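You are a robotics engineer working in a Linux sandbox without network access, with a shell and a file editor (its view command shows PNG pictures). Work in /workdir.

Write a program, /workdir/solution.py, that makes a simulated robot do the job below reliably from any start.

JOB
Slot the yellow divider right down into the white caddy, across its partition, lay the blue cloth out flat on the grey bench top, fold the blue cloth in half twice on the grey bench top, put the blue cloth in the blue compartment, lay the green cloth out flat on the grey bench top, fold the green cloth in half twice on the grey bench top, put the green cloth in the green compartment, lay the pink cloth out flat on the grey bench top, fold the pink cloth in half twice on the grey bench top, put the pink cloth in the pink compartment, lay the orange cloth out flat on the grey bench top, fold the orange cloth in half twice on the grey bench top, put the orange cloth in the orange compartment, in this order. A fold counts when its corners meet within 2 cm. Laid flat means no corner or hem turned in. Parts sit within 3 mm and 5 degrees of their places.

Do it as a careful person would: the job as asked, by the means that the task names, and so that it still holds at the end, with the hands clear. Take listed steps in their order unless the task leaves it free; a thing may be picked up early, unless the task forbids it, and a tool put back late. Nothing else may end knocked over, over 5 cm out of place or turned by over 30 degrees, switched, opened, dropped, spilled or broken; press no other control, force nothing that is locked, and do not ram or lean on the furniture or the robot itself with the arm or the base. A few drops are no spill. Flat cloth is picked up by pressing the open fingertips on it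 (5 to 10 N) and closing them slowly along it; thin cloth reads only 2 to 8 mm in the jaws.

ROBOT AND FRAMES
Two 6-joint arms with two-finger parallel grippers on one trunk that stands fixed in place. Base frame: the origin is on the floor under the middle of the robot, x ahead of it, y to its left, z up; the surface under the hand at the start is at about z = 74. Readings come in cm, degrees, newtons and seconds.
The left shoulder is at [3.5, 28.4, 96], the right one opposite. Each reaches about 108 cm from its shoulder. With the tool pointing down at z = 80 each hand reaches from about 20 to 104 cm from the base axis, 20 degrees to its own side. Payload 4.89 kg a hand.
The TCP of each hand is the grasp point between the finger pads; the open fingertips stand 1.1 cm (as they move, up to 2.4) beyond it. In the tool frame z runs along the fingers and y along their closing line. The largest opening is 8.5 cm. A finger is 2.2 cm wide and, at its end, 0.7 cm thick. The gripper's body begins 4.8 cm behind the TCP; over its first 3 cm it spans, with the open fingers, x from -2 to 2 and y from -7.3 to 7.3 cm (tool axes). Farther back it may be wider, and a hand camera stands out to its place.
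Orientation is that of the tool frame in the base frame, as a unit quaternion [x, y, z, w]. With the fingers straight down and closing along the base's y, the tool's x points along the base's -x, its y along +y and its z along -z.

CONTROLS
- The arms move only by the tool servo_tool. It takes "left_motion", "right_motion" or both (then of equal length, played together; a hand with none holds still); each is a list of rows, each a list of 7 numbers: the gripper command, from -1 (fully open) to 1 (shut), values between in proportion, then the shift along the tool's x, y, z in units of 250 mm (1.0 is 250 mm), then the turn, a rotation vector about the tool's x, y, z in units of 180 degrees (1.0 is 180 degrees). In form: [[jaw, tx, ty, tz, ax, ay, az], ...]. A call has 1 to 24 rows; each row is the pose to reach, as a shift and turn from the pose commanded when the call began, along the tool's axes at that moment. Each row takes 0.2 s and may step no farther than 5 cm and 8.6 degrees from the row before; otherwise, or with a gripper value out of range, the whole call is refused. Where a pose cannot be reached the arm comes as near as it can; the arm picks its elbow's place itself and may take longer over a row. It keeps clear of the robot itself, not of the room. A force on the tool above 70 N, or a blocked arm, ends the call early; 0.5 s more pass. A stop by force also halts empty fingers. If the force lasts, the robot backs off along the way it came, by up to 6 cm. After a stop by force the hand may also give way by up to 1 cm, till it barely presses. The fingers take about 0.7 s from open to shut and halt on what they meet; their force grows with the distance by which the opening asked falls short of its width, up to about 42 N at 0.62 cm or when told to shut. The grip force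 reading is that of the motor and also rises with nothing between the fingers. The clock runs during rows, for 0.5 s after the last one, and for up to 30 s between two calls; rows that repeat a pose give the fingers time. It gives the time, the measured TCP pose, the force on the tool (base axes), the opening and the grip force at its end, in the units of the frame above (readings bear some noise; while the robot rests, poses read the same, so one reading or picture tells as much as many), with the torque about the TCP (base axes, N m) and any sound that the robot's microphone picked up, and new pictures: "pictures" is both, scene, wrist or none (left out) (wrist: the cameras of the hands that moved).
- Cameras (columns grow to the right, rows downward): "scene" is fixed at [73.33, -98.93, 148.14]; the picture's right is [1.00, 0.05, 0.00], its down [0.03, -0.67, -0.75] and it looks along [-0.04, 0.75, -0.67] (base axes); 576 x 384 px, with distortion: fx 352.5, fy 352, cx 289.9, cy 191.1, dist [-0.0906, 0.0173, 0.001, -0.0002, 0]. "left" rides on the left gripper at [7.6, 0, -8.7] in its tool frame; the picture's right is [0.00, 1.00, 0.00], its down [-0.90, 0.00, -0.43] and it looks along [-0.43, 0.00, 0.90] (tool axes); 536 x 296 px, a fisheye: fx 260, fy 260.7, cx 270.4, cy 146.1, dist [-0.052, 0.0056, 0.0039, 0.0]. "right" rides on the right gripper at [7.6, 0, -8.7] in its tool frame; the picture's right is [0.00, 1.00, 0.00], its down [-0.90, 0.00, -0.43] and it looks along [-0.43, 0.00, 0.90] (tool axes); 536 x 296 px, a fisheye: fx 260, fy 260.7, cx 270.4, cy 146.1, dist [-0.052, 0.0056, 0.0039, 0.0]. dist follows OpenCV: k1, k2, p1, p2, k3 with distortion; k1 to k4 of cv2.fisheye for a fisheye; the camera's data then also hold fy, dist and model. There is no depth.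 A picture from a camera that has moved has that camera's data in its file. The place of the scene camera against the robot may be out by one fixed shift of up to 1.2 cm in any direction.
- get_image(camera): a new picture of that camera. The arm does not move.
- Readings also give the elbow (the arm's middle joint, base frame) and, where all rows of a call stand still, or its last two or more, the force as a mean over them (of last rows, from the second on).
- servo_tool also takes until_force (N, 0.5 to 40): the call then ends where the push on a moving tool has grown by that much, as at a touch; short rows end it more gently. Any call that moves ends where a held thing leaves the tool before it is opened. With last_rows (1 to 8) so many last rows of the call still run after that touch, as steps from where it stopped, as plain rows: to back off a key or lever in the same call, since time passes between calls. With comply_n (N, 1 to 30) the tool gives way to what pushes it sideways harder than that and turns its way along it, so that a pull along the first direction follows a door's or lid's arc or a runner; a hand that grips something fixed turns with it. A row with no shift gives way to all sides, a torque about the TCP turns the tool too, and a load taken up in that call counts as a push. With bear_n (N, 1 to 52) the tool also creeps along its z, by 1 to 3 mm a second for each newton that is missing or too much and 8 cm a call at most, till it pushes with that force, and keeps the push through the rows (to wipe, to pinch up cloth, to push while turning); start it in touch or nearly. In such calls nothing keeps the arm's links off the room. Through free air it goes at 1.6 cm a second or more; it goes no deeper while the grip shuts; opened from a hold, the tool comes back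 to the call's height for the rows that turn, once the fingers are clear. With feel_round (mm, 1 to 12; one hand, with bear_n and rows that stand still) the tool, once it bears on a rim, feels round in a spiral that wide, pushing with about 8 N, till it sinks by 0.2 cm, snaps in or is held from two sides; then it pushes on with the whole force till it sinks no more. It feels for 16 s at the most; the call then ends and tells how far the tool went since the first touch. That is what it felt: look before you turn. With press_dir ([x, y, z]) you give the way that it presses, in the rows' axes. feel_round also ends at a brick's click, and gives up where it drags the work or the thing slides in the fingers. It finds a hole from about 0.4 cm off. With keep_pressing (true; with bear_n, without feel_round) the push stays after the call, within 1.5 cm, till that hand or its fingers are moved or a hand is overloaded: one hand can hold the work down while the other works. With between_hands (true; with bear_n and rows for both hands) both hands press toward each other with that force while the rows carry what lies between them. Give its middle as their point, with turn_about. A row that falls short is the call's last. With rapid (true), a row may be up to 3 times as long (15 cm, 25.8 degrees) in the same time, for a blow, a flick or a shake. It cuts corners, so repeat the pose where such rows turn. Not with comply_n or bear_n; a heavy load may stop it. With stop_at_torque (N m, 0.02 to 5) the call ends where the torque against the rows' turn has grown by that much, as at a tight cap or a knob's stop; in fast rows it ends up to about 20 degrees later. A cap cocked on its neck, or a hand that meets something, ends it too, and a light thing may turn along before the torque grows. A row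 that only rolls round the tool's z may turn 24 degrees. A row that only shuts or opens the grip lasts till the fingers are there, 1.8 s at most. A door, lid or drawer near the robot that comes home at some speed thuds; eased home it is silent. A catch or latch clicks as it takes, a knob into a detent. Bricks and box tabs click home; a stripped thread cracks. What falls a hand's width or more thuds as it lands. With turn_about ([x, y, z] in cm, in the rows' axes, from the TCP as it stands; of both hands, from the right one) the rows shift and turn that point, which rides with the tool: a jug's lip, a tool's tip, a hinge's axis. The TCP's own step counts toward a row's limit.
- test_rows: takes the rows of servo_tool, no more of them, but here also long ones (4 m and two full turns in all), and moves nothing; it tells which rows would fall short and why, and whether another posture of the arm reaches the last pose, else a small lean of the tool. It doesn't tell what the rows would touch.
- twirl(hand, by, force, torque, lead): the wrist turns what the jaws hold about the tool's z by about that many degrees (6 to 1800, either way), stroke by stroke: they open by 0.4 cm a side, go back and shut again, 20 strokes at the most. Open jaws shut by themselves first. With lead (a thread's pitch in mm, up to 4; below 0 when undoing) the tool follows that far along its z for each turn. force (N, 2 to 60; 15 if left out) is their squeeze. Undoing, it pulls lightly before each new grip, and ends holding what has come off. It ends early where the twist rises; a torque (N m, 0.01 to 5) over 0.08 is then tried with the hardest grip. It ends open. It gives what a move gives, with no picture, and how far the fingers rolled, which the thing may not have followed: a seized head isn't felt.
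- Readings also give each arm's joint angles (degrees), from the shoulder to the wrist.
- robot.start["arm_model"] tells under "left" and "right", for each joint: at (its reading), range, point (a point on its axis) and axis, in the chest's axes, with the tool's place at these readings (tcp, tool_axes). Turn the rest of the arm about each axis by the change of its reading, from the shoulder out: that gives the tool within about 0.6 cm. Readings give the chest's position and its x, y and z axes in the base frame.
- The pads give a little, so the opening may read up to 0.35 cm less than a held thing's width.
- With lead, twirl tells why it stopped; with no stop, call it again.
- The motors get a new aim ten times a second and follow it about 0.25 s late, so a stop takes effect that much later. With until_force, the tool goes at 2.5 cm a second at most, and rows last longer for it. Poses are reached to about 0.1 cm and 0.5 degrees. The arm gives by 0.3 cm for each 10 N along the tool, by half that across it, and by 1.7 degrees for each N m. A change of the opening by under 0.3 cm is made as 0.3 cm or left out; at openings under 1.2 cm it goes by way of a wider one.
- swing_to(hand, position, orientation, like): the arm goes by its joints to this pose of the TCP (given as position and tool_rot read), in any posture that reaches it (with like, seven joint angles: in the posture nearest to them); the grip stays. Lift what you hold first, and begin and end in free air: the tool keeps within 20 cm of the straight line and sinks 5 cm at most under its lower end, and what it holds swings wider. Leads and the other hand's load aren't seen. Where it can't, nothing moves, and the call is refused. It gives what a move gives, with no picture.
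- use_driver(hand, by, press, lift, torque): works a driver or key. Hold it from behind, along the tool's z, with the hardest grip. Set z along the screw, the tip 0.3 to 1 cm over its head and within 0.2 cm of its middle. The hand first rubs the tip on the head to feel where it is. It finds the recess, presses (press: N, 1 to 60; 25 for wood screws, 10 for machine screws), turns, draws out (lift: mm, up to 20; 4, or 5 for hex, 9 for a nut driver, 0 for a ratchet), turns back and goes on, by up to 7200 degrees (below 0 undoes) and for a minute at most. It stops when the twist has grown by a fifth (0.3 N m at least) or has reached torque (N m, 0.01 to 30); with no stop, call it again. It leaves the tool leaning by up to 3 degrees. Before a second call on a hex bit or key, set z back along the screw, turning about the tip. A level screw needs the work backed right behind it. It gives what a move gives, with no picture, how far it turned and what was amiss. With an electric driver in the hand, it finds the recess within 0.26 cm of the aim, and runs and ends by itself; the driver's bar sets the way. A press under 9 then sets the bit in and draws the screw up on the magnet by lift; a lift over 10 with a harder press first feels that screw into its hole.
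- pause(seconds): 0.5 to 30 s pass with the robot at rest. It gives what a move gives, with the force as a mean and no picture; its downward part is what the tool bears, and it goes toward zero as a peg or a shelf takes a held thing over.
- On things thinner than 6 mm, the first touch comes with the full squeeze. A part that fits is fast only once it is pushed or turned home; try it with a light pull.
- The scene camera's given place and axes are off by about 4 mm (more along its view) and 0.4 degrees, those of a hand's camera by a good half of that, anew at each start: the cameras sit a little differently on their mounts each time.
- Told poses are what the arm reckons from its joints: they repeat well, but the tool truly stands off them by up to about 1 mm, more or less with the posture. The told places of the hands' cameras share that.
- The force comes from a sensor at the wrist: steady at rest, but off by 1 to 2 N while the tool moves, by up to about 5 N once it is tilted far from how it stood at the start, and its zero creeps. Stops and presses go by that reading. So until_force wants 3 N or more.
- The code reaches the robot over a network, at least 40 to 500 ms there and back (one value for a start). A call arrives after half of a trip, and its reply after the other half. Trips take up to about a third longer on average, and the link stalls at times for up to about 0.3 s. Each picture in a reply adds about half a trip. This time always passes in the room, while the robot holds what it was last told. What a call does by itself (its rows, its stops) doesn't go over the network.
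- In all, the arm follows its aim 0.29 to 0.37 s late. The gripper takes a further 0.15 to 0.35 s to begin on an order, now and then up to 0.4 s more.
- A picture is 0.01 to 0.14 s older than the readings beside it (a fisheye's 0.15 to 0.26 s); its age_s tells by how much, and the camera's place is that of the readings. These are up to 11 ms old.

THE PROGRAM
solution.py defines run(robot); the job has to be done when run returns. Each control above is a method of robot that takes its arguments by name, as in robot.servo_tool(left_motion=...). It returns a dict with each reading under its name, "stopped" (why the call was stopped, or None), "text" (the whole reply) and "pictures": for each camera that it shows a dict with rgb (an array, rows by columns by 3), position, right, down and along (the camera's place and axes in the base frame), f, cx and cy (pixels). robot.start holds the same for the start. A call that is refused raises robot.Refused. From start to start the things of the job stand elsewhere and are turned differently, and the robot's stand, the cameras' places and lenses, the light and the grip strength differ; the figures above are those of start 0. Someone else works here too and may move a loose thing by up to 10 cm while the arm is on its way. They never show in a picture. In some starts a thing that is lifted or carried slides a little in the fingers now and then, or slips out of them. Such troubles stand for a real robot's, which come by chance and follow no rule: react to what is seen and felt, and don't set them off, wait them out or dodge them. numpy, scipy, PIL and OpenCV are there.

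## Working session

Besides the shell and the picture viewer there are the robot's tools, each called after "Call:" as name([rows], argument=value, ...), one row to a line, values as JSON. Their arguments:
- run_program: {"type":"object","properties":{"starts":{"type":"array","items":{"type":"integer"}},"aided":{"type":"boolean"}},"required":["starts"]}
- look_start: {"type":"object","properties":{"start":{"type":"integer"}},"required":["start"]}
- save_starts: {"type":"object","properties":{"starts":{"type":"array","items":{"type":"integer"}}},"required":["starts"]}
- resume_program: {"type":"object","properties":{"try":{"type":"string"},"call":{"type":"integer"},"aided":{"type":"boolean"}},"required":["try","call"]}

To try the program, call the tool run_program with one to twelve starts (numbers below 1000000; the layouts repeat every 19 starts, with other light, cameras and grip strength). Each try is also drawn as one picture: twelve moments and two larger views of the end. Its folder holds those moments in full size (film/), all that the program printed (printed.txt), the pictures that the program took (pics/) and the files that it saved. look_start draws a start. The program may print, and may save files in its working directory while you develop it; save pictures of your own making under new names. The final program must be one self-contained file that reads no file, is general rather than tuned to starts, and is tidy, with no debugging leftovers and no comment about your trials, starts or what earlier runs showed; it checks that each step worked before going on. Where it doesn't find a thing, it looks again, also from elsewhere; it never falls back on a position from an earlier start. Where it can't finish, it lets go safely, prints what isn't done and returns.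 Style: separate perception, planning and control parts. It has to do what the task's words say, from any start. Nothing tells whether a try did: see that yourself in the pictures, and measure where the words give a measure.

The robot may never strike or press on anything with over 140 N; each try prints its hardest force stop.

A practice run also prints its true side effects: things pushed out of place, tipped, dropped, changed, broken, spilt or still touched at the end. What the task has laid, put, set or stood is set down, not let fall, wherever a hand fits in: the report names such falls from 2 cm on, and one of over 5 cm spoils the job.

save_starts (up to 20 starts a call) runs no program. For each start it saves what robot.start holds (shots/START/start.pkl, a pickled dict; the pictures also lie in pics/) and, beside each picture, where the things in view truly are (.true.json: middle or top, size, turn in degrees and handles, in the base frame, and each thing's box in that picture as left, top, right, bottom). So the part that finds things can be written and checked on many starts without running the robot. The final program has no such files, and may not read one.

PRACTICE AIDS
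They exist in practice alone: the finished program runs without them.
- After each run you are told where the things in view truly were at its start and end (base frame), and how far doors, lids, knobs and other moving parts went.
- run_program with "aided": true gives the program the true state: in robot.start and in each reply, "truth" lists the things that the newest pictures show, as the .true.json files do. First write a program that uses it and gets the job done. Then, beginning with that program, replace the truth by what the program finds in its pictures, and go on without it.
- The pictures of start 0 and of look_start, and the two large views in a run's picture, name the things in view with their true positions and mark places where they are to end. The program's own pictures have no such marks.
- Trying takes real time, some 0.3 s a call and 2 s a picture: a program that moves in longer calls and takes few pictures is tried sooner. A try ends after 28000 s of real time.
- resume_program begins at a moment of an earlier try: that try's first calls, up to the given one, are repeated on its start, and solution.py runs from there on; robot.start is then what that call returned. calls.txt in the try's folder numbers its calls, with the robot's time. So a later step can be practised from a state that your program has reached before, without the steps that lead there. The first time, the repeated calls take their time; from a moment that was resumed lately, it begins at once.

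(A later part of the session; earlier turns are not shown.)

Call:
run_program(starts=[171,173,174,177,184,188], aided=true)

```text
start 171: the program ran to its end; ended at 760 s after 304 calls; force stops 0; side effects: none; picture: runs/023_start171/film.png
truly, at the start (base frame, cm): yellow divider middle [64.0, -21.0, 77.2], turned -90.0 degrees; blue cloth middle [54.8, 20.2, 75.8], its own corners [[59.8, 21.9, 74.1], [52.1, 24.3, 74.1], [45.1, 11.2, 74.3], [65.0, 14.9, 74.1]], 36% lying open; grey bench top top [70.0, -12.7, 74.0], turned -90.0 degrees; blue compartment top [55.6, -33.6, 74.4], turned -90.0 degrees; green cloth middle [74.4, 30.7, 75.7], its own corners [[78.0, 31.1, 74.1], [74.8, 24.8, 74.1], [80.7, 28.3, 77.3], [77.4, 41.4, 74.1]], 24% lying open; green compartment top [55.6, -50.4, 74.4], turned -90.0 degrees; pink cloth middle [86.8, 13.5, 75.4], its own corners [[82.6, 21.9, 74.1], [83.2, 12.2, 74.1], [92.4, 2.2, 74.1], [97.4, 11.3, 74.5]], 29% lying open; pink compartment top [72.4, -33.6, 74.4], turned -90.0 degrees; orange cloth middle [86.2, -12.5, 75.5], its own corners [[84.2, -3.5, 74.1], [90.4, -11.4, 74.1], [91.0, -22.7, 74.5], [74.4, -9.6, 74.1]], 38% lying open; orange compartment top [72.4, -50.4, 74.4], turned -90.0 degrees; divider stand middle [64.0, -21.0, 75.1], turned -90.0 degrees; white cloth caddy middle [64.0, -42.0, 76.0], turned -90.0 degrees
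truly, at the end (base frame, cm): yellow divider middle [64.2, -42.0, 77.0], turned -90.0 degrees; blue cloth middle [52.6, 6.6, 74.7], its own corners [[49.5, -5.4, 76.3], [45.6, -3.4, 74.3], [49.6, 19.3, 74.3], [53.7, 18.0, 75.3]], 40% lying open; grey bench top top [70.0, -12.7, 74.0], turned -90.0 degrees; blue compartment top [55.7, -33.6, 74.4], turned -90.0 degrees; green cloth middle [74.4, 30.7, 75.7], its own corners [[78.0, 31.1, 74.1], [74.8, 24.8, 74.1], [80.7, 28.3, 77.3], [77.4, 41.4, 74.1]], 24% lying open; green compartment top [55.7, -50.4, 74.4], turned -90.0 degrees; pink cloth middle [86.8, 13.5, 75.3], its own corners [[82.6, 21.9, 74.1], [83.2, 12.2, 74.1], [92.4, 2.2, 74.1], [97.4, 11.3, 74.5]], 29% lying open; pink compartment top [72.5, -33.6, 74.4], turned -90.0 degrees; orange cloth middle [86.2, -12.5, 75.5], its own corners [[84.2, -3.4, 74.1], [90.4, -11.4, 74.1], [91.0, -22.7, 74.5], [74.5, -9.6, 74.1]], 38% lying open; orange compartment top [72.5, -50.4, 74.4], turned -90.0 degrees

start 173: the program ran to its end; ended at 764 s after 292 calls; force stops 0; side effects: none; picture: runs/023_start173/film.png
truly, at the start (base frame, cm): yellow divider middle [59.0, -21.0, 77.2], turned -90.0 degrees; blue cloth middle [49.8, 20.2, 75.8], its own corners [[54.8, 21.9, 74.1], [47.1, 24.3, 74.1], [40.1, 11.2, 74.3], [60.0, 14.9, 74.1]], 36% lying open; grey bench top top [65.0, -12.7, 74.0], turned -90.0 degrees; blue compartment top [50.6, -33.6, 74.4], turned -90.0 degrees; green cloth middle [69.5, 30.8, 75.8], its own corners [[71.9, 30.5, 74.1], [69.9, 24.2, 74.3], [74.8, 31.1, 78.0], [73.6, 40.7, 74.1]], 22% lying open; green compartment top [50.6, -50.4, 74.4], turned -90.0 degrees; pink cloth middle [82.7, 11.2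, 75.4], its own corners [[78.9, 18.0, 74.1], [79.5, 10.2, 74.1], [89.2, -0.3, 74.1], [80.2, 9.1, 75.0]], 22% lying open; pink compartment top [67.4, -33.6, 74.4], turned -90.0 degrees; orange cloth middle [81.2, -12.5, 75.5], its own corners [[79.2, -3.5, 74.1], [85.4, -11.4, 74.1], [86.0, -22.7, 74.5], [69.4, -9.6, 74.1]], 38% lying open; orange compartment top [67.4, -50.4, 74.4], turned -90.0 degrees; divider stand middle [59.0, -21.0, 75.1], turned -90.0 degrees; white cloth caddy middle [59.0, -42.0, 76.0], turned -90.0 degrees
truly, at the end (base frame, cm): yellow divider middle [59.1, -41.9, 77.0], turned -90.0 degrees; blue cloth middle [57.6, 6.6, 74.3], its own corners [[65.6, 18.0, 75.5], [44.5, 5.9, 74.2], [43.6, 5.1, 74.5], [64.9, 16.2, 74.1]], 51% lying open; grey bench top top [65.0, -12.7, 74.0], turned -90.0 degrees; blue compartment top [50.6, -33.5, 74.4], turned -90.0 degrees; green cloth middle [69.5, 30.8, 75.8], its own corners [[71.9, 30.5, 74.1], [70.2, 24.3, 74.2], [74.8, 31.1, 78.0], [73.6, 40.7, 74.1]], 22% lying open; green compartment top [50.6, -50.3, 74.4], turned -90.0 degrees; pink cloth middle [82.8, 11.2, 75.4], its own corners [[78.8, 17.9, 74.1], [79.2, 10.3, 74.1], [89.2, -0.3, 74.1], [80.4, 9.2, 75.2]], 22% lying open; pink compartment top [67.4, -33.5, 74.4], turned -90.0 degrees; orange cloth middle [81.2, -12.5, 75.5], its own corners [[79.2, -3.4, 74.1], [85.4, -11.4, 74.1], [86.0, -22.7, 74.5], [69.5, -9.6, 74.1]], 38% lying open; orange compartment top [67.4, -50.3, 74.4], turned -90.0 degrees

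start 174: the program ran to its end; ended at 734 s after 304 calls; force stops 0; side effects: none; picture: runs/023_start174/film.png
truly, at the start (base frame, cm): yellow divider middle [49.0, -21.0, 77.2], turned -90.0 degrees; blue cloth middle [39.7, 20.2, 75.8], its own corners [[44.8, 21.9, 74.1], [37.1, 24.3, 74.1], [30.1, 11.2, 74.3], [50.0, 14.9, 74.1]], 36% lying open; grey bench top top [55.0, -12.7, 74.0], turned -90.0 degrees; blue compartment top [40.6, -33.6, 74.4], turned -90.0 degrees; green cloth middle [60.5, 28.4, 75.6], its own corners [[64.4, 20.8, 74.1], [68.2, 32.6, 75.7], [51.0, 37.6, 74.1], [49.9, 19.9, 76.7]], 46% lying open; green compartment top [40.6, -50.4, 74.4], turned -90.0 degrees; pink cloth middle [67.0, 11.4, 75.5], its own corners [[63.3, 19.5, 74.1], [63.6, 12.1, 74.1], [72.3, -0.1, 74.1], [75.3, 4.7, 74.8]], 24% lying open; pink compartment top [57.4, -33.6, 74.4], turned -90.0 degrees; orange cloth middle [71.2, -12.5, 75.5], its own corners [[69.2, -3.4, 74.1], [75.4, -11.4, 74.1], [76.0, -22.7, 74.5], [59.4, -9.6, 74.1]], 38% lying open; orange compartment top [57.4, -50.4, 74.4], turned -90.0 degrees; white cloth caddy middle [49.0, -42.0, 76.0], turned -90.0 degrees; divider stand middle [49.0, -21.0, 75.1], turned -90.0 degrees
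truly, at the end (base frame, cm): yellow divider middle [49.2, -41.9, 77.0], turned -90.0 degrees; blue cloth middle [48.7, 0.1, 74.2], its own corners [[35.9, 12.4, 74.4], [61.2, 12.2, 74.1], [61.0, -7.7, 74.7], [36.2, -8.0, 74.6]], 90% lying open; grey bench top top [55.0, -12.7, 74.0], turned -90.0 degrees; blue compartment top [40.7, -33.4, 74.4], turned -90.0 degrees; green cloth middle [61.5, 28.9, 75.4], its own corners [[68.2, 19.5, 74.1], [68.5, 33.1, 75.7], [50.6, 37.8, 74.1], [52.7, 17.7, 74.3]], 51% lying open; green compartment top [40.7, -50.2, 74.4], turned -90.0 degrees; pink cloth middle [68.9, 11.3, 75.4], its own corners [[64.7, 19.4, 74.5], [64.9, 11.8, 74.1], [76.0, 1.5, 74.1], [77.9, 5.6, 74.5]], 27% lying open; pink compartment top [57.5, -33.4, 74.4], turned -90.0 degrees; orange cloth middle [71.2, -12.5, 75.5], its own corners [[69.2, -3.4, 74.1], [75.4, -11.4, 74.1], [76.0, -22.7, 74.5], [59.5, -9.5, 74.1]], 38% lying open; orange compartment top [57.5, -50.2, 74.4], turned -90.0 degrees

start 177: the program ran to its end; ended at 780 s after 306 calls; force stops 0; side effects: none; picture: runs/023_start177/film.png
truly, at the start (base frame, cm): yellow divider middle [64.0, -11.0, 77.2], turned -90.0 degrees; blue cloth middle [54.8, 30.2, 75.8], its own corners [[59.8, 31.9, 74.1], [52.1, 34.3, 74.1], [45.1, 21.2, 74.3], [65.0, 24.9, 74.1]], 36% lying open; grey bench top top [70.0, -2.7, 74.0], turned -90.0 degrees; blue compartment top [55.6, -23.6, 74.4], turned -90.0 degrees; green cloth middle [74.6, 41.8, 75.8], its own corners [[77.4, 41.0, 74.1], [74.8, 34.7, 75.9], [80.1, 39.5, 77.0], [76.5, 53.4, 74.1]], 23% lying open; green compartment top [55.6, -40.4, 74.4], turned -90.0 degrees; pink cloth middle [87.3, 23.2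, 75.5], its own corners [[83.5, 29.7, 74.1], [82.3, 21.4, 74.1], [92.1, 11.0, 74.1], [97.1, 23.5, 74.5]], 30% lying open; pink compartment top [72.4, -23.6, 74.4], turned -90.0 degrees; orange cloth middle [86.2, -2.5, 75.5], its own corners [[84.2, 6.5, 74.1], [90.4, -1.4, 74.1], [91.0, -12.7, 74.5], [74.4, 0.4, 74.1]], 38% lying open; orange compartment top [72.4, -40.4, 74.4], turned -90.0 degrees; divider stand middle [64.0, -11.0, 75.1], turned -90.0 degrees; white cloth caddy middle [64.0, -32.0, 76.0], turned -90.0 degrees
truly, at the end (base frame, cm): yellow divider middle [64.2, -31.9, 77.0], turned -90.0 degrees; blue cloth middle [60.5, 10.8, 74.3], its own corners [[52.6, -2.2, 75.0], [51.5, 22.8, 75.7], [72.4, 23.7, 74.1], [72.0, -1.5, 74.1]], 87% lying open; grey bench top top [70.0, -2.7, 74.0], turned -90.0 degrees; blue compartment top [55.8, -23.5, 74.4], turned -90.0 degrees; green cloth middle [74.6, 41.8, 75.8], its own corners [[77.4, 41.0, 74.1], [74.8, 34.7, 75.9], [80.1, 39.5, 77.0], [76.5, 53.4, 74.1]], 23% lying open; green compartment top [55.8, -40.3, 74.4], turned -90.0 degrees; pink cloth middle [87.3, 23.2, 75.5], its own corners [[83.5, 29.7, 74.1], [82.3, 21.4, 74.1], [92.1, 11.0, 74.1], [97.1, 23.5, 74.5]], 30% lying open; pink compartment top [72.6, -23.5, 74.4], turned -90.0 degrees; orange cloth middle [86.5, -2.6, 75.5], its own corners [[84.3, 6.5, 74.1], [90.4, -1.4, 74.1], [90.9, -13.3, 74.5], [75.8, 1.2, 74.2]], 38% lying open; orange compartment top [72.6, -40.3, 74.4], turned -90.0 degrees

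start 184: the program ran to its end; ended at 777 s after 309 calls; force stops 0; side effects: none; picture: runs/023_start184/film.png
truly, at the start (base frame, cm): yellow divider middle [69.0, -16.0, 77.2], turned -90.0 degrees; blue cloth middle [59.8, 25.2, 75.8], its own corners [[64.8, 26.9, 74.1], [57.1, 29.3, 74.1], [50.1, 16.2, 74.3], [70.0, 19.9, 74.1]], 36% lying open; grey bench top top [75.0, -7.7, 74.0], turned -90.0 degrees; blue compartment top [60.6, -28.6, 74.4], turned -90.0 degrees; green cloth middle [78.7, 36.3, 75.7], its own corners [[82.2, 36.0, 74.1], [80.5, 29.6, 74.4], [83.6, 34.7, 79.4], [82.6, 47.0, 74.1]], 27% lying open; green compartment top [60.6, -45.4, 74.4], turned -90.0 degrees; pink cloth middle [92.3, 18.5, 75.3], its own corners [[86.2, 22.8, 74.3], [85.2, 16.6, 74.1], [100.9, 9.9, 74.1], [101.8, 12.9, 74.2]], 27% lying open; pink compartment top [77.4, -28.6, 74.4], turned -90.0 degrees; orange cloth middle [91.2, -7.5, 75.5], its own corners [[89.2, 1.5, 74.1], [95.4, -6.4, 74.1], [96.0, -17.7, 74.5], [79.4, -4.6, 74.1]], 38% lying open; orange compartment top [77.4, -45.4, 74.4], turned -90.0 degrees; white cloth caddy middle [69.0, -37.0, 76.0], turned -90.0 degrees; divider stand middle [69.0, -16.0, 75.1], turned -90.0 degrees
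truly, at the end (base frame, cm): yellow divider middle [69.1, -36.8, 77.0], turned -90.0 degrees; blue cloth middle [59.3, 11.4, 75.2], its own corners [[66.2, 2.0, 75.3], [59.9, 18.2, 76.3], [56.1, 26.1, 74.1], [67.4, 5.5, 75.1]], 33% lying open; grey bench top top [75.0, -7.7, 74.0], turned -90.0 degrees; blue compartment top [60.7, -28.5, 74.4], turned -90.0 degrees; green cloth middle [78.7, 36.3, 75.7], its own corners [[82.2, 36.0, 74.1], [80.5, 29.6, 74.4], [83.6, 34.7, 79.4], [82.6, 47.0, 74.1]], 27% lying open; green compartment top [60.7, -45.3, 74.4], turned -90.0 degrees; pink cloth middle [92.3, 18.5, 75.3], its own corners [[86.2, 22.8, 74.3], [85.2, 16.6, 74.1], [100.9, 9.9, 74.1], [101.8, 12.9, 74.2]], 27% lying open; pink compartment top [77.5, -28.4, 74.4], turned -90.0 degrees; orange cloth middle [91.2, -7.5, 75.5], its own corners [[89.2, 1.5, 74.1], [95.4, -6.4, 74.1], [96.0, -17.7, 74.5], [79.5, -4.6, 74.1]], 38% lying open; orange compartment top [77.5, -45.2, 74.4], turned -90.0 degrees

start 188: the program ran to its end; ended at 810 s after 279 calls; force stops 0; side effects: none; picture: runs/023_start188/film.png
truly, at the start (base frame, cm): yellow divider middle [54.0, -26.0, 77.2], turned -90.0 degrees; blue cloth middle [44.7, 15.2, 75.8], its own corners [[49.8, 16.9, 74.1], [42.1, 19.3, 74.1], [35.1, 6.2, 74.3], [55.0, 9.9, 74.1]], 36% lying open; grey bench top top [60.0, -17.7, 74.0], turned -90.0 degrees; blue compartment top [45.6, -38.6, 74.4], turned -90.0 degrees; green cloth middle [70.9, 23.4, 75.6], its own corners [[75.9, 22.5, 74.1], [68.7, 16.3, 74.1], [75.5, 20.4, 76.1], [79.1, 30.3, 74.1]], 25% lying open; green compartment top [45.6, -55.4, 74.4], turned -90.0 degrees; pink cloth middle [74.9, 4.0, 75.2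], its own corners [[70.5, 10.0, 74.2], [66.8, 4.4, 74.1], [80.3, -7.5, 74.3], [82.1, -4.0, 74.2]], 28% lying open; pink compartment top [62.4, -38.6, 74.4], turned -90.0 degrees; orange cloth middle [76.2, -17.5, 75.5], its own corners [[74.2, -8.4, 74.1], [80.4, -16.4, 74.1], [81.0, -27.7, 74.5], [64.4, -14.6, 74.1]], 38% lying open; orange compartment top [62.4, -55.4, 74.4], turned -90.0 degrees; white cloth caddy middle [54.0, -47.0, 76.0], turned -90.0 degrees; divider stand middle [54.0, -26.0, 75.1], turned -90.0 degrees
truly, at the end (base frame, cm): yellow divider middle [54.6, -46.5, 77.0], turned -92.0 degrees; blue cloth middle [51.4, 1.3, 74.7], its own corners [[55.8, -5.9, 75.0], [56.9, -2.8, 76.4], [58.4, -3.3, 74.1], [57.4, -4.1, 75.2]], 28% lying open; grey bench top top [60.0, -17.7, 74.0], turned -90.0 degrees; blue compartment top [46.4, -37.9, 74.4], turned -92.0 degrees; green cloth middle [70.9, 23.4, 75.6], its own corners [[75.9, 22.5, 74.1], [68.7, 16.3, 74.1], [75.5, 20.4, 76.1], [79.1, 30.3, 74.1]], 25% lying open; green compartment top [45.9, -54.7, 74.4], turned -92.0 degrees; pink cloth middle [74.9, 4.1, 75.1], its own corners [[70.5, 10.1, 74.2], [66.8, 4.5, 74.1], [80.3, -7.5, 74.3], [82.1, -4.1, 74.2]], 28% lying open; pink compartment top [63.1, -38.3, 74.4], turned -92.0 degrees; orange cloth middle [76.2, -17.5, 75.5], its own corners [[74.2, -8.4, 74.1], [80.4, -16.4, 74.1], [81.0, -27.7, 74.5], [64.5, -14.5, 74.1]], 38% lying open; orange compartment top [62.7, -55.1, 74.4], turned -92.0 degrees
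```

```bash
cd /workdir && python3 sheet.py 023 12 | cut -c1-230
```

```text
== 023_start171L1.00 L1.00 L0.47 L0.47 
VAR SLOT 0.08 58.0 FELT (array([64.33 -42.05 77.01]) 0.0) TRUE yellow divider [64.2 -42.0 77.0] -90.0 0 
37 blue 0.15 | t89 0.36 > 2 way180 W [0.21 0.21] SPAN 18 
48 blue 0.15 | t126 u2.91 | T [25.7 20.2 23.7 21.8 32.7 32.1] [0.1 0.1 1.1 3.1] 0.88 top3.1 > st178/178 
53 blue 0.15 | t137 u-0.24 | T [25.5 24.4 24.5 25.5 35.8 34.8] [0.1 0.1 0.9 0.8] 0.98 top1.4 > 2 way-45 t35 W [0.23 0.21] 
63 blue 0.4 | t168 [25.5 12.6 25.7 12.5] d0.5 | T [25.5 0.4 24.8 1.0 25.8 24.5] [0.3 1. 1.1 1.1] 0.51 top1.5 E-0.48 > 2 way180 W [0.81 0.75] 
73 blue 0.7 | t193 [16.1 15.4 17.1 15.3] d4.9 | T [0.7 8.2 0.3 8.5 8.8 7.9] [0.1 0.1 1. 0.9] 0.31 top2.6 E7.38 st8.9 The blue cloth needs another go: the corners of the second fold don't meet. 
77 blue 0.15 | t198 0.29 > 1 way-65 t30 d4 W [0.23] 
87 blue 0.15 | t225 0.25 > 2 way180 d4 W [0.29 0.21] SPAN 18 
98 blue 0.15 | t258 0.67 > 2 way180 d4 W [0.21 0.21] SPAN 17 
111 blue 0.15 | t288 u4.70 | T [20.9 25.2 18.2 21.4 33.0 27.3] [1.8 0.1 0.1 2.8] 0.84 top2.8 > st178/-175 
118 blue 0.15 | t301 u1.34 | T [25.0 25.1 24.3 23.7 35.9 33.4] [0.3 0.1 0.1 0.1] 0.96 top1.2 > st169/-152 
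125 blue 0.15 | t313 u0.20 | T [25.0 24.9 24.8 23.7 35.1 34.5] [0.5 0.1 0.1 0.1] 0.97 top1.0 > st-7/-14 
132 blue 0.15 | t326 u0.34 | T [25.0 24.8 25.0 23.9 35.2 34.6] [0.5 0.1 0.1 0.1] 0.97 top0.9 > 2 way180 d4 W [0.21 0.23] SPAN 20 
143 blue 0.15 | t356 u2.67 | T [18.1 24.4 21.1 24.1 32.9 29.3] [0.1 1.4 1.1 0.9] 0.87 top2.2 > st176/-176 
148 blue 0.15 | t366 u0.29 | T [24.9 24.8 24.8 24.0 35.2 34.4] [0.1 0.3 1.1 0.9] 0.97 top1.1 > st14/-32 
153 blue 0.15 | t377 u-0.26 | T [25.1 24.9 25.1 25.0 35.4 35.3] [0.1 0.3 1.1 0.2] 0.99 top1.1 > 2 way-60 t20 W [0.21 0.21] 
163 blue 0.4 | t400 [25.2 12.7 25.9 12.5] d0.4 | T [0.7 25.2 0.5 25.0 25.4 24.8] [0.4 0.4 1.5 0.5] 0.51 top1.5 E-0.29 > 2 way-180 W [0.36 0.36] 
173 blue 0.7 | t426 [12.9 12.5 12.9 13.2] d0.9 | T [0.5 1.0 1.7 0.5 1.2 0.9] [2.2 2.6 0.1 0.3] 0.27 top2.6 E0.08 st1.2 The blue cloth needs another go: the corners of the second fold don't meet. 
177 blue 0.15 | t431 0.26 > 1 way-65 t30 d4 W [0.31] 
187 blue 0.15 | t462 0.25 > 2 way0 t25 W [0.36 0.21] SPAN 14 
198 blue 0.15 | t494 0.31 > 2 way0 t25 W [0.36 0.47] SPAN 21 
209 blue 0.15 | t527 0.47 > 2 way0 t25 W [0.23 0.21] SPAN 15 
220 blue 0.15 | t552 u4.66 | T [18.9 24.7 17.0 22.0 32.1 26.4] [1.2 1.1 0.1 0.3] 0.81 top2.0 > st7/-4 
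225 blue 0.15 | t563 u2.56 | T [23.7 24.7 22.4 22.5 35.0 30.7] [0.6 1.1 0.1 1.9] 0.94 top1.9 > st35/-12 
230 blue 0.15 | t574 u0.68 | T [23.6 24.7 23.9 24.2 35.2 32.9] [0.5 1.1 0.1 1.6] 0.95 top1.6 > st156/-162 
235 blue 0.15 | t584 u0.58 | T [23.8 25.1 24.1 24.1 35.3 33.3] [0.6 1.2 0.1 1.6] 0.95 top1.6 > 2 way0 t25 W [0.21 0.21] SPAN 20 
246 blue 0.15 | t608 u2.45 | T [21.8 24.3 21.5 24.1 32.8 32.1] [0.1 1.9 2.5 0.1] 0.86 top2.5 > st1/1 
251 blue 0.15 | t619 u0.39 | T [24.7 24.9 24.0 24.2 34.8 34.4] [0.1 0.1 0.9 0.1] 0.96 top1.1 > st157/-166 
256 blue 0.15 | t629 u0.12 | T [24.7 24.9 24.1 24.3 34.8 34.5] [0.1 0.1 0.9 0.1] 0.96 top1.0 > 2 way120 t35 W [0.23 0.29] 
267 blue 0.4 | t666 [25.6 12.5 25.6 12.7] d0.7 | T [0.3 25.0 0.7 24.6 25.2 24.4] [0.4 0.4 1.7 1.1] 0.51 top1.7 E0.31 The blue cloth needs another go: the corners of the first fold don't meet. 
271 blue 0.15 | t671 0.5 > 2 way180 d4 W [0.23 0.47] SPAN 20 
282 blue 0.15 | t701 0.47 > 2 way0 t25 W [0.31 0.31] SPAN 20 
293 blue 0.15 | t731 0.47 > 2 way180 d4 W [0.23 0.31] SPAN 19 
304 blue 0.15 | t760 0.38 
VAR STOP 
== 023_start173L1.00 L1.00 L0.45 L0.47 
VAR SLOT 0.12 61.5 FELT (array([58.93 -41.9 76.99]) 0.0) TRUE yellow divider [59.1 -41.9 77.0] -90.0 0 
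37 blue 0.15 | t93 0.36 > 2 way180 W [0.23 0.23] SPAN 19 
48 blue 0.15 | t129 u1.14 | T [25.6 22.2 24.8 20.4 34.0 31.9] [0.3 0.1 1.9 1. ] 0.87 top2.2 > st171/180 
53 blue 0.15 | t140 u-0.20 | T [25.4 24.8 24.6 25.4 36.0 34.9] [0.3 0.1 0.4 0.4] 0.98 top1.2 > 2 way-60 t35 W [0.2 0.2] 
63 blue 0.4 | t168 [25.5 12.7 25.3 12.6] d0.5 | T [25.6 0.3 24.9 1.0 25.8 24.6] [0.1 0.7 1.1 0.7] 0.51 top1.5 E-0.61 > 2 way-180 W [0.35 0.32] 
73 blue 0.7 | t196 [13.1 12.6 11.9 12.8] d0.9 | T [0.8 1.2 0.6 2.0 2.0 1.3] [0.6 0.2 0.1 1.2] 0.26 top2.2 E0.63 st2.1 The blue cloth needs another go: the corners of the second fold don't meet. 
77 blue 0.15 | t202 0.24 > 1 way-65 t30 d4 W [0.49] 
87 blue 0.15 | t234 0.23 > 2 way180 W [0.23 0.61] SPAN 17 
98 blue 0.15 | t267 0.68 > 2 way180 W [0.41 0.35] SPAN 22 
109 blue 0.15 | t304 0.69 > st162/-178 
114 blue 0.15 | t314 0.76 > 2 way180 W [0.29 0.23] SPAN 20 
125 blue 0.15 | t345 u3.79 | T [24.3 17.3 23.8 19.5 32.1 28.3] [1.8 0.7 1.2 0.1] 0.85 top1.8 > st180/-175 
130 blue 0.15 | t356 u0.71 | T [24.5 23.9 23.9 23.5 35.4 32.3] [0.1 1.1 1.2 0.1] 0.95 top1.4 > st2/-36 
135 blue 0.15 | t367 u0.47 | T [24.9 24.4 23.7 23.8 35.5 32.9] [0.1 1.1 0.4 0.1] 0.98 top1.1 > st5/-40 
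140 blue 0.15 | t378 u0.51 | T [24.9 24.3 23.6 23.5 35.3 32.8] [0.1 1.1 0.3 0.1] 0.96 top1.1 > 2 way180 W [0.2 0.2] SPAN 18 
153 blue 0.15 | t415 u2.76 | T [24.8 21.2 22.8 18.7 32.8 29.2] [0.8 0.4 1.6 0.3] 0.87 top1.6 > st180/-172 
160 blue 0.15 | t428 u0.12 | T [24.9 24.5 24.4 24.1 35.1 34.1] [0.8 0.5 1. 1.1] 0.97 top1.2 > 2 way-60 t35 W [0.2 0.2] 
170 blue 0.4 | t452 [26. 12.4 25.3 12.5] d0.8 | T [25.4 0.4 24.4 1.5 25.8 24.0] [0.1 0.7 0.9 1.7] 0.5 top1.7 E-0.12 > 2 way-180 W [0.35 0.81] 
180 blue 0.7 | t478 [12.4 12.4 13.3 12.6] d0.5 | T [0.9 0.1 3.6 4.6 1.0 3.7] [0.7 1.7 1.8 0.1] 0.25 top2.8 E0.08 st1.0 The blue cloth needs another go: the corners of the second fold don't meet. 
184 blue 0.15 | t483 0.25 > 1 way-65 t30 d4 W [0.41] 
194 blue 0.15 | t514 0.32 > 2 way180 W [0.67 0.41] SPAN 15 
205 blue 0.15 | t547 0.51 > 2 way180 W [0.32 0.17] SPAN 22 
216 blue 0.15 | t578 u3.88 | T [22.3 19.8 23.7 21.2 33.2 28.2] [0.8 0.1 0.1 0.9] 0.83 top2.7 > st-179/-161 
221 blue 0.15 | t588 u2.19 | T [22.9 22.6 23.7 23.5 34.9 30.5] [0.9 0.1 0.1 0.9] 0.93 top1.4 > st-180/-158 
226 blue 0.15 | t599 u1.18 | T [23.4 23.9 23.6 23.5 35.2 31.5] [0.9 0.1 0.1 0.9] 0.96 top1.1 > st43/0 
231 blue 0.15 | t610 u0.57 | T [23.5 24.6 24.2 24.3 35.5 32.8] [0.9 0.1 0.1 1.4] 0.97 top1.4 > 2 way180 W [0.29 0.2] SPAN 20 
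242 blue 0.15 | t643 u1.95 | T [23.8 20.1 23.5 22.5 32.4 31.1] [0.1 1. 1. 1.2] 0.89 top1.6 > st180/180 
247 blue 0.15 | t653 u1.36 | T [24.2 23.9 23.2 23.4 35.2 31.7] [0.1 1. 0.7 0.1] 0.96 top1.2 > st144/-172 
252 blue 0.15 | t664 u0.84 | T [24.0 24.7 23.5 24.0 35.7 32.2] [0.1 1. 0.6 0.1] 0.97 top1.0 > st8/-28 
257 blue 0.15 | t675 u0.50 | T [24.3 25.0 23.4 24.1 35.6 32.8] [0.1 1. 0.6 0.1] 0.96 top1.1 > 2 way180 W [0.2 0.2] SPAN 20 
268 blue 0.15 | t708 u2.03 | T [24.1 21.2 23.7 20.6 33.6 29.8] [1.4 2.1 0.1 1. ] 0.89 top2.1 > st179/179 
273 blue 0.15 | t719 u0.59 | T [23.9 24.4 23.7 23.3 35.1 32.2] [1.2 0.1 0.1 1. ] 0.96 top1.3 > st17/-8 
278 blue 0.15 | t730 u0.18 | T [24.2 24.8 24.2 24.2 35.3 33.5] [1.1 0.1 0.1 1.5] 0.98 top1.5 > 2 way-60 t35 W [0.23 0.2] 
288 blue 0.4 | t758 [25.5 12.5 25.9 12.5] d0.5 | T [24.3 1.2 24.0 1.9 25.5 22.9] [1.5 0.2 0.5 0.1] 0.51 top1.5 E0.48 The blue cloth needs another go: the corners of the first fold don't meet. 
292 blue 0.15 | t763 0.5 
VAR STOP 
== 023_start174L1.00 L1.00 L0.42 L0.53 
VAR SLOT 0.07 58.3 FELT (array([49.22 -41.63 77.02]) 0.02) TRUE yellow divider [49.2 -41.9 77.0] -90.0 0 
37 blue 0.15 | t87 0.36 > 2 way180 t25 W [0.19 0.19] SPAN 19 
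48 blue 0.15 | t118 u2.06 | T [25.4 20.3 25.0 20.4 32.6 32.2] [0.1 0.1 1.2 1. ] 0.89 top1.2 > st-179/-179 
53 blue 0.15 | t128 u-0.24 | T [25.5 25.3 25.0 24.9 36.0 35.2] [0.1 0.1 0.3 0.2] 0.98 top1.1 > 2 way75 t35 W [0.26 0.19] 
63 blue 0.4 | t152 [25.7 12.5 25.7 12.5] d0.4 | T [25.5 0.7 25.1 0.6 25.7 25.0] [0.3 0.8 1. 0.4] 0.51 top1.2 E-0.41 > 2 way-0 W [0.32 0.93] 
73 blue 0.7 | t176 [16. 12.4 12.6 13.5] d2.9 | T [2.4 3.0 0.8 4.8 4.1 3.6] [1.9 0.1 0.2 0.6] 0.29 top2.6 E3.53 st5.0 The blue cloth needs another go: the corners of the second fold don't meet. 
77 blue 0.15 | t181 0.27 > 1 way-65 t30 d4 W [0.29] 
88 blue 0.15 | t210 0.49 > 2 way0 W [0.48 0.29] SPAN 20 
99 blue 0.15 | t241 0.55 > 2 way0 W [0.45 0.19] SPAN 21 
110 blue 0.15 | t275 0.65 > 2 way0 W [0.29 0.48] SPAN 17 
121 blue 0.15 | t307 0.74 > st2/2 
126 blue 0.15 | t318 u2.49 | T [23.4 18.8 25.5 20.1 31.5 31.0] [0.4 1.1 0.1 0.1] 0.86 top1.1 > st142/177 
131 blue 0.15 | t328 u2.26 | T [24.1 19.3 25.6 20.2 31.7 31.7] [0.6 1.3 0.1 0.1] 0.87 top1.3 > st30/-4 
136 blue 0.15 | t339 u2.43 | T [24.1 19.2 25.6 20.3 31.7 31.7] [0.4 1.4 0.1 0.1] 0.88 top1.4 > 2 way0 W [0.26 0.19] SPAN 17 
147 blue 0.15 | t367 u2.65 | T [21.5 20.0 21.2 20.5 29.6 29.3] [0.5 1.7 3. 1.1] 0.8 top3.0 > st0/0 
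154 blue 0.15 | t380 u2.74 | T [22.3 18.2 25.3 20.6 31.2 30.1] [0.6 2.3 0.8 1. ] 0.83 top3.3 > st12/-6 
161 blue 0.15 | t393 u2.47 | T [23.9 18.6 25.6 20.6 31.8 31.2] [0.5 0.4 0.6 1.1] 0.87 top2.1 > st179/-174 
168 blue 0.15 | t405 u2.27 | T [24.1 19.0 25.5 20.5 32.0 31.3] [0.5 0.2 0.6 0.9] 0.88 top2.0 > 2 way0 W [0.26 0.38] SPAN 17 
179 blue 0.15 | t435 0.76 > st21/-4 
184 blue 0.15 | t446 u1.95 | T [24.3 19.8 25.4 20.0 32.2 31.5] [0.6 1. 0.1 0.1] 0.88 top1.1 > st171/172 
189 blue 0.15 | t456 u1.96 | T [24.2 19.7 25.6 20.0 32.2 31.5] [0.6 1. 0.1 0.1] 0.88 top1.1 > st165/172 
194 blue 0.15 | t467 u2.15 | T [24.4 19.8 25.6 20.1 32.1 31.9] [0.7 0.9 0.1 0.1] 0.88 top1.1 > 2 way0 W [0.26 0.26] SPAN 17 
205 blue 0.15 | t498 u3.63 | T [21.5 20.2 19.1 20.6 27.8 29.6] [0.3 1.9 2.1 1. ] 0.8 top2.7 > st1/-14 
210 blue 0.15 | t508 u1.89 | T [24.3 20.6 25.0 20.6 32.3 32.0] [0.3 0.1 1.8 1. ] 0.89 top1.8 > st180/180 
215 blue 0.15 | t519 u1.88 | T [24.4 20.8 25.1 20.4 32.3 32.1] [0.2 0.1 1.8 0.7] 0.89 top1.8 > st5/2 
220 blue 0.15 | t530 u1.81 | T [24.7 20.6 25.0 20.5 32.4 32.1] [0.3 0.1 1.4 0.8] 0.89 top1.4 > 2 way0 W [0.19 0.38] SPAN 18 
231 blue 0.15 | t564 u2.79 | T [19.6 20.4 21.5 19.4 28.0 29.2] [3.5 1. 0.1 2.2] 0.8 top3.5 > st-2/-7 
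236 blue 0.15 | t575 u1.88 | T [24.7 20.3 25.3 20.2 32.2 32.1] [0.1 1. 0.1 0.1] 0.89 top1.1 > st157/172 
241 blue 0.15 | t586 u1.84 | T [24.9 20.2 25.5 20.3 32.4 32.3] [0.1 0.9 0.1 0.1] 0.89 top1.0 > st-9/-9 
246 blue 0.15 | t597 u1.71 | T [25.1 20.2 25.5 20.2 32.3 32.3] [0.1 1. 0.1 0.1] 0.9 top1.0 > 2 way0 W [0.26 0.26] SPAN 17 
257 blue 0.15 | t622 u2.71 | T [22.4 19.8 20.6 20.6 29.2 29.8] [0.2 1.9 1.8 0.6] 0.81 top2.5 > st1/1 
262 blue 0.15 | t633 u1.85 | T [25.1 20.1 25.2 20.6 32.6 32.2] [0.1 0.1 0.8 0.6] 0.9 top0.9 > 2 way0 W [0.19 0.51] SPAN 18 
273 blue 0.15 | t662 u2.66 | T [19.9 20.1 21.6 20.4 28.8 29.2] [1.6 1.1 0.1 2.1] 0.81 top2.1 > st-1/-1 
278 blue 0.15 | t672 u1.72 | T [24.7 20.1 25.3 19.8 32.2 31.8] [0.1 1.1 0.1 0.1] 0.89 top1.1 > st33/1 
283 blue 0.15 | t683 u1.82 | T [24.9 20.0 25.4 20.3 32.6 31.8] [0.2 1.1 0.1 0.1] 0.9 top1.1 > 2 way0 W [0.26 0.19] SPAN 17 
294 blue 0.15 | t712 u2.41 | T [22.2 19.6 21.4 20.2 29.6 29.5] [0.4 1.9 1.4 0.6] 0.82 top2.7 > st-0/-0 
299 blue 0.15 | t722 u2.09 | T [25.2 19.9 24.2 20.4 31.8 31.9] [0.4 0.1 0.7 0.6] 0.9 top1.3 > st8/-9 
304 blue 0.15 | t734 u1.99 | T [25.3 19.9 24.8 20.4 32.2 32.1] [0.4 0.1 0.7 0.6] 0.9 top0.9 
VAR STOP 
== 023_start177L1.00 L1.00 L0.45 L0.42 
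VAR SLOT 0.14 58.3 FELT (array([64.2 -31.77 77.04]) -0.09) TRUE yellow divider [64.2 -31.9 77.0] -90.0 0 
37 blue 0.15 | t90 0.36 > 2 way180 d4 W [0.24 0.19] SPAN 20 
49 blue 0.15 | t126 u2.12 | T [25.5 20.3 25.0 20.4 32.7 32.2] [0.3 0.1 1.2 1.1] 0.88 top1.2 > st-179/-179 
54 blue 0.15 | t136 u-0.37 | T [25.4 25.1 24.6 25.3 35.7 35.4] [0.3 0.1 0.9 0.2] 0.99 top1.1 > 2 way-60 t35 W [0.24 0.24] 
64 blue 0.4 | t163 [25.2 12.6 25.4 12.7] d0.5 | T [25.5 0.2 24.6 0.7 25.3 24.8] [0.1 1. 1.4 0.4] 0.51 top1.5 E-0.73 > 2 way-180 W [1.01 0.96] 
74 blue 0.7 | t186 [12.7 17. 20.9 12.3] d7.6 | T [0.8 8.9 0.8 9.3 8.7 9.5] [0.2 0.1 0.1 0.2] 0.31 top2.7 E7.77 st8.6 The blue cloth needs another go: the corners of the second fold don't meet. 
78 blue 0.15 | t192 0.3 > 1 way115 t30 d4 W [0.24] 
88 blue 0.15 | t225 0.33 > 2 way0 t25 W [0.6 0.31] SPAN 19 
99 blue 0.15 | t257 0.3 > 2 way180 d4 W [0.36 0.91] SPAN 18 
110 blue 0.15 | t288 0.4 > 2 way180 d4 W [0.24 0.29] SPAN 19 
121 blue 0.15 | t317 u2.07 | T [25.3 19.9 24.8 20.0 32.3 31.8] [1.2 0.1 0.5 1.7] 0.87 top1.8 > st179/179 
126 blue 0.15 | t328 u0.24 | T [25.4 24.0 24.9 24.4 35.0 34.8] [1.2 0.1 0.9 0.1] 0.97 top1.8 > st19/-11 
131 blue 0.15 | t338 u0.14 | T [25.5 24.2 25.0 24.5 35.4 34.7] [0.7 0.1 0.9 0.1] 0.98 top1.3 > st163/-172 
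136 blue 0.15 | t348 u-0.15 | T [25.5 24.6 25.3 24.7 35.6 35.1] [0.8 0.1 0.8 0.1] 0.99 top1.3 > 2 way-60 t35 W [0.24 0.29] 
146 blue 0.4 | t375 [25.6 12.3 25.8 12.5] d0.7 | T [25.3 0.6 25.0 1.3 25.5 24.9] [0.3 0.8 1.7 0.1] 0.5 top1.7 E-0.25 > 2 way-180 W [1.01 0.89] 
156 blue 0.7 | t400 [11.9 14.7 16.8 12.7] d4.4 | T [1.8 6.7 0.5 6.1 6.6 6.2] [0.4 0.1 0.1 0.2] 0.29 top3.1 E4.77 st6.3 The blue cloth needs another go: the corners of the second fold don't meet. 
160 blue 0.15 | t405 0.27 > 1 way-90 t30 d4 W [0.31] 
170 blue 0.15 | t436 0.52 > 2 way180 d4 W [0.19 0.41] SPAN 17 
181 blue 0.15 | t465 0.57 > 2 way0 t25 W [0.79 0.41] SPAN 16 
192 blue 0.15 | t495 0.58 > 2 way0 t25 W [0.72 0.36] SPAN 19 
203 blue 0.15 | t526 0.66 > st-0/-0 
208 blue 0.15 | t537 0.75 > st173/-154 
215 blue 0.15 | t552 u3.09 | T [23.3 15.8 24.1 21.2 28.6 31.3] [0.8 0.1 0.1 0.2] 0.79 top2.5 > st21/5 
222 blue 0.15 | t568 u3.59 | T [23.5 14.6 23.7 22.1 27.9 31.3] [0.7 0.1 0.1 0.4] 0.82 top1.8 > 2 way0 t25 W [0.29 0.19] SPAN 19 
233 blue 0.15 | t600 u2.71 | T [22.9 19.8 24.8 21.6 32.3 30.8] [2.4 1. 0.1 0.1] 0.85 top2.4 > st-2/-4 
238 blue 0.15 | t610 u0.42 | T [24.0 24.4 24.8 24.1 34.9 33.8] [1.3 1.6 0.2 0.1] 0.95 top1.6 > st16/-40 
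243 blue 0.15 | t621 u0.17 | T [24.4 24.5 24.8 24.7 35.4 34.2] [1.1 1.6 0.1 0.1] 0.96 top1.6 > 2 way120 t35 W [0.29 0.24] 
254 blue 0.4 | t652 [25.5 12.9 25.4 11.9] d0.8 | T [24.6 1.1 25.0 0.9 25.7 23.9] [1.2 1.8 0.1 0.1] 0.5 top1.8 E0.29 The blue cloth needs another go: the corners of the first fold don't meet. 
258 blue 0.15 | t658 0.49 > 2 way180 d4 W [0.24 0.41] SPAN 20 
269 blue 0.15 | t688 0.6 > 2 way180 d4 W [0.24 0.29] SPAN 20 
280 blue 0.15 | t720 u4.08 | T [25.3 17.9 21.5 20.4 30.4 30.0] [0.1 0.7 0.9 0.9] 0.83 top2.1 > st177/-173 
285 blue 0.15 | t730 u0.85 | T [25.2 24.1 24.6 22.9 35.0 33.4] [0.1 0.7 1.2 1.5] 0.95 top1.5 > st-179/-137 
290 blue 0.15 | t741 u0.27 | T [25.1 24.3 24.9 23.7 35.3 34.1] [0.1 0.7 1. 1.4] 0.96 top1.4 > st8/-4 
295 blue 0.15 | t751 u0.32 | T [25.0 24.4 25.1 23.9 35.5 34.1] [0.1 0.8 1. 1.4] 0.96 top1.4 > 2 way180 d4 W [0.24 0.24] SPAN 19 
306 blue 0.15 | t780 u2.17 | T [25.0 20.9 25.2 19.4 32.6 31.8] [1. 1.7 0.1 0.1] 0.87 top1.7 
VAR STOP 
== 023_start184L1.00 L1.00 L0.47 L0.47 
VAR SLOT 0.13 60.1 FELT (array([69.2 -36.72 76.96]) 0.04) TRUE yellow divider [69.1 -36.8 77.0] -90.0 0 
37 blue 0.15 | t93 0.36 > 2 way180 d4 W [0.19 0.19] SPAN 18 
49 blue 0.15 | t130 u2.11 | T [25.5 20.5 23.4 23.3 32.9 32.7] [0.2 0.1 0.9 3.4] 0.89 top3.4 > st-177/-177 
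54 blue 0.15 | t141 u-0.25 | T [25.6 24.9 24.3 25.7 35.9 35.2] [0.2 0.1 0.3 0.3] 0.98 top1.0 > 2 way-60 t20 W [0.25 0.19] 
64 blue 0.4 | t170 [25.4 12.4 25.5 12.6] d0.3 | T [25.5 0.5 24.9 0.7 25.5 24.8] [0.1 1. 1.1 0.8] 0.51 top1.5 E-0.45 > 2 way-180 W [0.93 0.78] 
74 blue 0.7 | t195 [12.4 15.3 17.1 12.3] d4.6 | T [0.2 6.0 0.9 5.7 6.2 5.4] [0.2 0.1 0.7 1. ] 0.3 top2.8 E4.71 st6.2 The blue cloth needs another go: the corners of the second fold don't meet. 
78 blue 0.15 | t200 0.28 > 1 way-90 t30 d4 W [0.15] 
88 blue 0.15 | t231 0.56 > 2 way180 d4 W [0.19 0.19] SPAN 19 
101 blue 0.15 | t261 u0.67 | T [25.3 25.1 25.3 23.4 35.8 34.2] [0.4 0.1 0.4 0.7] 0.97 top2.4 > st175/-135 
108 blue 0.15 | t274 u-0.31 | T [24.9 25.2 25.6 24.8 35.6 35.5] [0.6 0.1 0.4 0.1] 0.97 top1.1 > 2 way-60 t20 W [0.19 0.19] 
118 blue 0.4 | t299 [25.3 12.6 25.9 11.8] d0.6 | T [1.1 25.4 0.7 24.9 25.4 24.9] [0.7 0.5 0.3 0.4] 0.5 top2.1 E-0.16 > 2 way-180 W [0.37 0.28] 
128 blue 0.7 | t327 [15. 11.9 12.2 13.7] d2.6 | T [1.4 2.3 3.7 0.6 3.5 1.4] [1.5 1. 0.4 0.5] 0.27 top2.8 E1.95 st3.4 The blue cloth needs another go: the corners of the second fold don't meet. 
132 blue 0.15 | t332 0.26 > 1 way-90 t30 d4 W [0.65] 
142 blue 0.15 | t364 0.32 > 2 way180 d4 W [0.19 0.19] SPAN 23 
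153 blue 0.15 | t398 0.73 > 2 way180 d4 W [0.19 0.19] SPAN 20 
164 blue 0.15 | t434 u2.02 | T [20.2 24.2 21.2 24.7 32.6 31.4] [0.5 1.6 2.3 0.1] 0.87 top2.3 > st177/180 
171 blue 0.15 | t446 u0.05 | T [24.4 24.4 25.0 25.2 35.2 34.8] [0.3 -0.5 0.1 0.1] 0.96 top1.1 > st138/-164 
178 blue 0.15 | t459 u-0.02 | T [24.5 24.9 25.1 25.1 35.5 34.9] [0.3 -0.6 0.1 0.1] 0.96 top1.1 > 2 way-60 t20 W [0.19 0.19] 
188 blue 0.4 | t483 [25.5 12.1 25.4 12.6] d0.5 | T [1.6 25.2 0.7 25.5 25.1 25.5] [0.1 0.7 0.5 0.6] 0.5 top1.5 E-0.08 > 2 way-180 W [0.37 0.28] 
198 blue 0.7 | t514 [14.7 12.4 11.7 12.9] d0.7 | T [2.3 0.6 0.4 2.5 2.8 0.3] [1. 0.4 1.2 1.2] 0.26 top2.8 E1.54 st0.4 The blue cloth needs another go: the corners of the second fold don't meet. 
202 blue 0.15 | t520 0.25 > 1 way-90 t30 d4 W [0.19] 
212 blue 0.15 | t546 0.4 > 2 way180 d4 W [0.31 0.4] SPAN 18 
223 blue 0.15 | t577 0.52 > 2 way180 d4 W [0.19 0.19] SPAN 20 
236 blue 0.15 | t610 u0.51 | T [24.7 25.1 24.4 24.0 35.0 34.5] [1.1 0.1 2.1 1.2] 0.94 top2.1 > st169/174 
243 blue 0.15 | t624 u0.27 | T [24.7 25.0 24.6 24.7 35.4 34.5] [0.5 0.1 2. 1.2] 0.95 top2.0 > st-4/-4 
250 blue 0.15 | t638 u0.79 | T [24.8 25.3 24.7 24.6 35.9 34.3] [0.5 0.1 1. 0.9] 0.94 top1.1 > st175/175 
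257 blue 0.15 | t651 u0.65 | T [24.7 25.3 25.0 24.6 35.9 34.5] [0.4 0.1 1.1 0.9] 0.95 top1.1 > 2 way180 d4 W [0.19 0.19] SPAN 20 
268 blue 0.15 | t681 u1.92 | T [25.2 21.3 25.1 21.5 33.0 33.1] [0.1 0.1 1.9 2.3] 0.9 top2.3 > st-180/-180 
273 blue 0.15 | t692 u-0.29 | T [25.4 25.0 24.8 24.9 35.6 35.2] [0.1 0.1 0.1 0.2] 0.97 top1.0 > 2 way-60 t20 W [0.19 0.19] 
283 blue 0.4 | t716 [25.8 12.6 25.1 12.5] d0.6 | T [25.5 0.4 25.4 1.0 25.9 25.0] [0.9 0.1 0.2 0.8] 0.51 top1.6 E-0.25 > 2 way-180 W [0.84 0.78] 
295 blue 0.7 | t744 [16.8 16.3 17.4 15.3] d5.6 | T [9.1 11.0 0.3 11.9 12.2 10.9] [0.5 0.1 0.2 0.3] 0.31 top3.0 E8.93 st10.4 The blue cloth needs another go: the corners of the second fold don't meet. 
299 blue 0.15 | t749 0.3 > 1 way-90 t30 d4 W [0.25] 
309 blue 0.15 | t777 0.32 
VAR STOP 
== 023_start188L1.00 L1.00 L0.47 L0.45 
VAR SLOT 1.9 65.5 The divider needs another go: it has not found its slot. FELT None TRUE yellow divider [54.0 -26.0 77.2] -90.0 0 L1.00 L1.00 L0.47 L0.45 
VAR SLOT 0.22 144.9 FELT (array([54.45 -46.56 76.99]) 0.02) TRUE yellow divider [54.6 -46.5 77.0] -92.0 0 
66 blue 0.15 | t178 0.36 > 2 way180 W [0.23 0.23] SPAN 18 
77 blue 0.15 | t217 u1.88 | T [25.5 20.5 22.1 23.5 32.8 31.9] [0.1 0.1 1.1 2.3] 0.88 top2.5 > st171/-180 
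82 blue 0.15 | t230 u0.18 | T [25.5 25.2 24.6 24.6 35.9 34.8] [0.1 0.1 0.1 0.1] 0.99 top0.9 > st144/-166 
87 blue 0.15 | t242 u0.15 | T [25.3 25.2 25.2 24.5 36.0 34.9] [0.1 0.1 0.1 0.1] 0.99 top0.9 > 2 way180 W [0.23 0.2] SPAN 20 
98 blue 0.15 | t275 u2.30 | T [24.1 18.3 25.2 20.1 32.5 29.9] [0.9 0.7 0.9 1.2] 0.89 top1.3 > st179/-167 
103 blue 0.15 | t288 u-0.37 | T [25.0 24.3 25.1 24.2 35.2 34.6] [1. 1.7 0.9 1.1] 0.98 top1.7 > 2 way-60 t35 W [0.23 0.23] 
113 blue 0.4 | t318 [25.6 12.3 25.8 12.7] d0.4 | T [24.7 1.1 25.4 0.2 25.5 24.6] [1.5 2.4 0.1 0.4] 0.51 top2.4 E-0.34 > 2 way-180 W [0.43 0.89] 
123 blue 0.7 | t348 [13.8 12.8 12.6 12.6] d0.8 | T [2.4 3.3 1.2 1.8 1.0 3.6] [1.5 0.1 0.7 0.2] 0.27 top3.0 E0.62 st1.0 The blue cloth needs another go: the corners of the second fold don't meet. 
127 blue 0.15 | t355 0.26 > 1 way-90 t30 d4 W [0.43] 
137 blue 0.15 | t388 0.23 > 2 way180 W [0.4 0.33] SPAN 13 
148 blue 0.15 | t423 0.37 > 2 way0 W [0.26 0.23] SPAN 18 
159 blue 0.15 | t458 0.28 > 2 way0 W [0.2 0.92] SPAN 21 
170 blue 0.15 | t494 0.71 > 2 way180 W [0.33 0.36] SPAN 22 
181 blue 0.15 | t529 0.62 > 1 way-90 t30 d4 W [0.23] 
191 blue 0.15 | t563 0.36 > 2 way180 W [0.26 0.4] SPAN 17 
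202 blue 0.15 | t599 0.44 > 2 way180 W [0.43 0.33] SPAN 21 
213 blue 0.15 | t636 0.64 > 2 way180 W [0.23 0.23] SPAN 19 
224 blue 0.15 | t665 u2.37 | T [25.4 22.0 21.6 21.3 30.5 33.2] [0.1 0.1 1.9 1.7] 0.85 top2.3 > st180/180 
229 blue 0.15 | t678 u0.50 | T [25.4 24.5 23.7 22.7 34.4 33.7] [0.1 0.1 0.1 0.1] 0.97 top1.2 > st10/-35 
234 blue 0.15 | t690 u0.98 | T [24.6 23.7 24.3 23.6 34.3 33.8] [0.1 0.1 0.1 0.1] 0.95 top1.1 > st178/-148 
239 blue 0.15 | t703 u0.57 | T [24.3 23.9 25.0 24.0 35.0 33.8] [0.1 0.1 0.1 0.1] 0.97 top1.0 > 2 way180 W [0.2 0.23] SPAN 20 
250 blue 0.15 | t736 u3.33 | T [23.8 20.1 24.6 18.5 30.8 31.1] [2.2 1. 1.6 1.1] 0.83 top2.2 > st175/179 
255 blue 0.15 | t748 u0.04 | T [24.3 23.7 24.6 23.8 34.6 33.6] [0.2 1.3 1.6 1.1] 0.95 top1.6 > 2 way60 t35 W [0.23 0.23] 
265 blue 0.4 | t773 [25.3 12.5 25.6 12.3] d0.4 | T [24.6 1.1 25.3 0.6 25.1 24.8] [1.4 1.6 0.1 0.1] 0.5 top2.0 E-0.52 > 2 way180 W [0.89 0.4] 
275 blue 0.7 | t802 [13. 13.8 14.3 12.4] d1.9 | T [3.3 1.6 1.3 2.4 3.7 1.4] [1. 2.4 0.1 1.2] 0.28 top2.5 E2.29 st3.8 The blue cloth needs another go: the corners of the second fold don't meet. 
279 blue 0.15 | t809 0.27 
VAR STOP 
```

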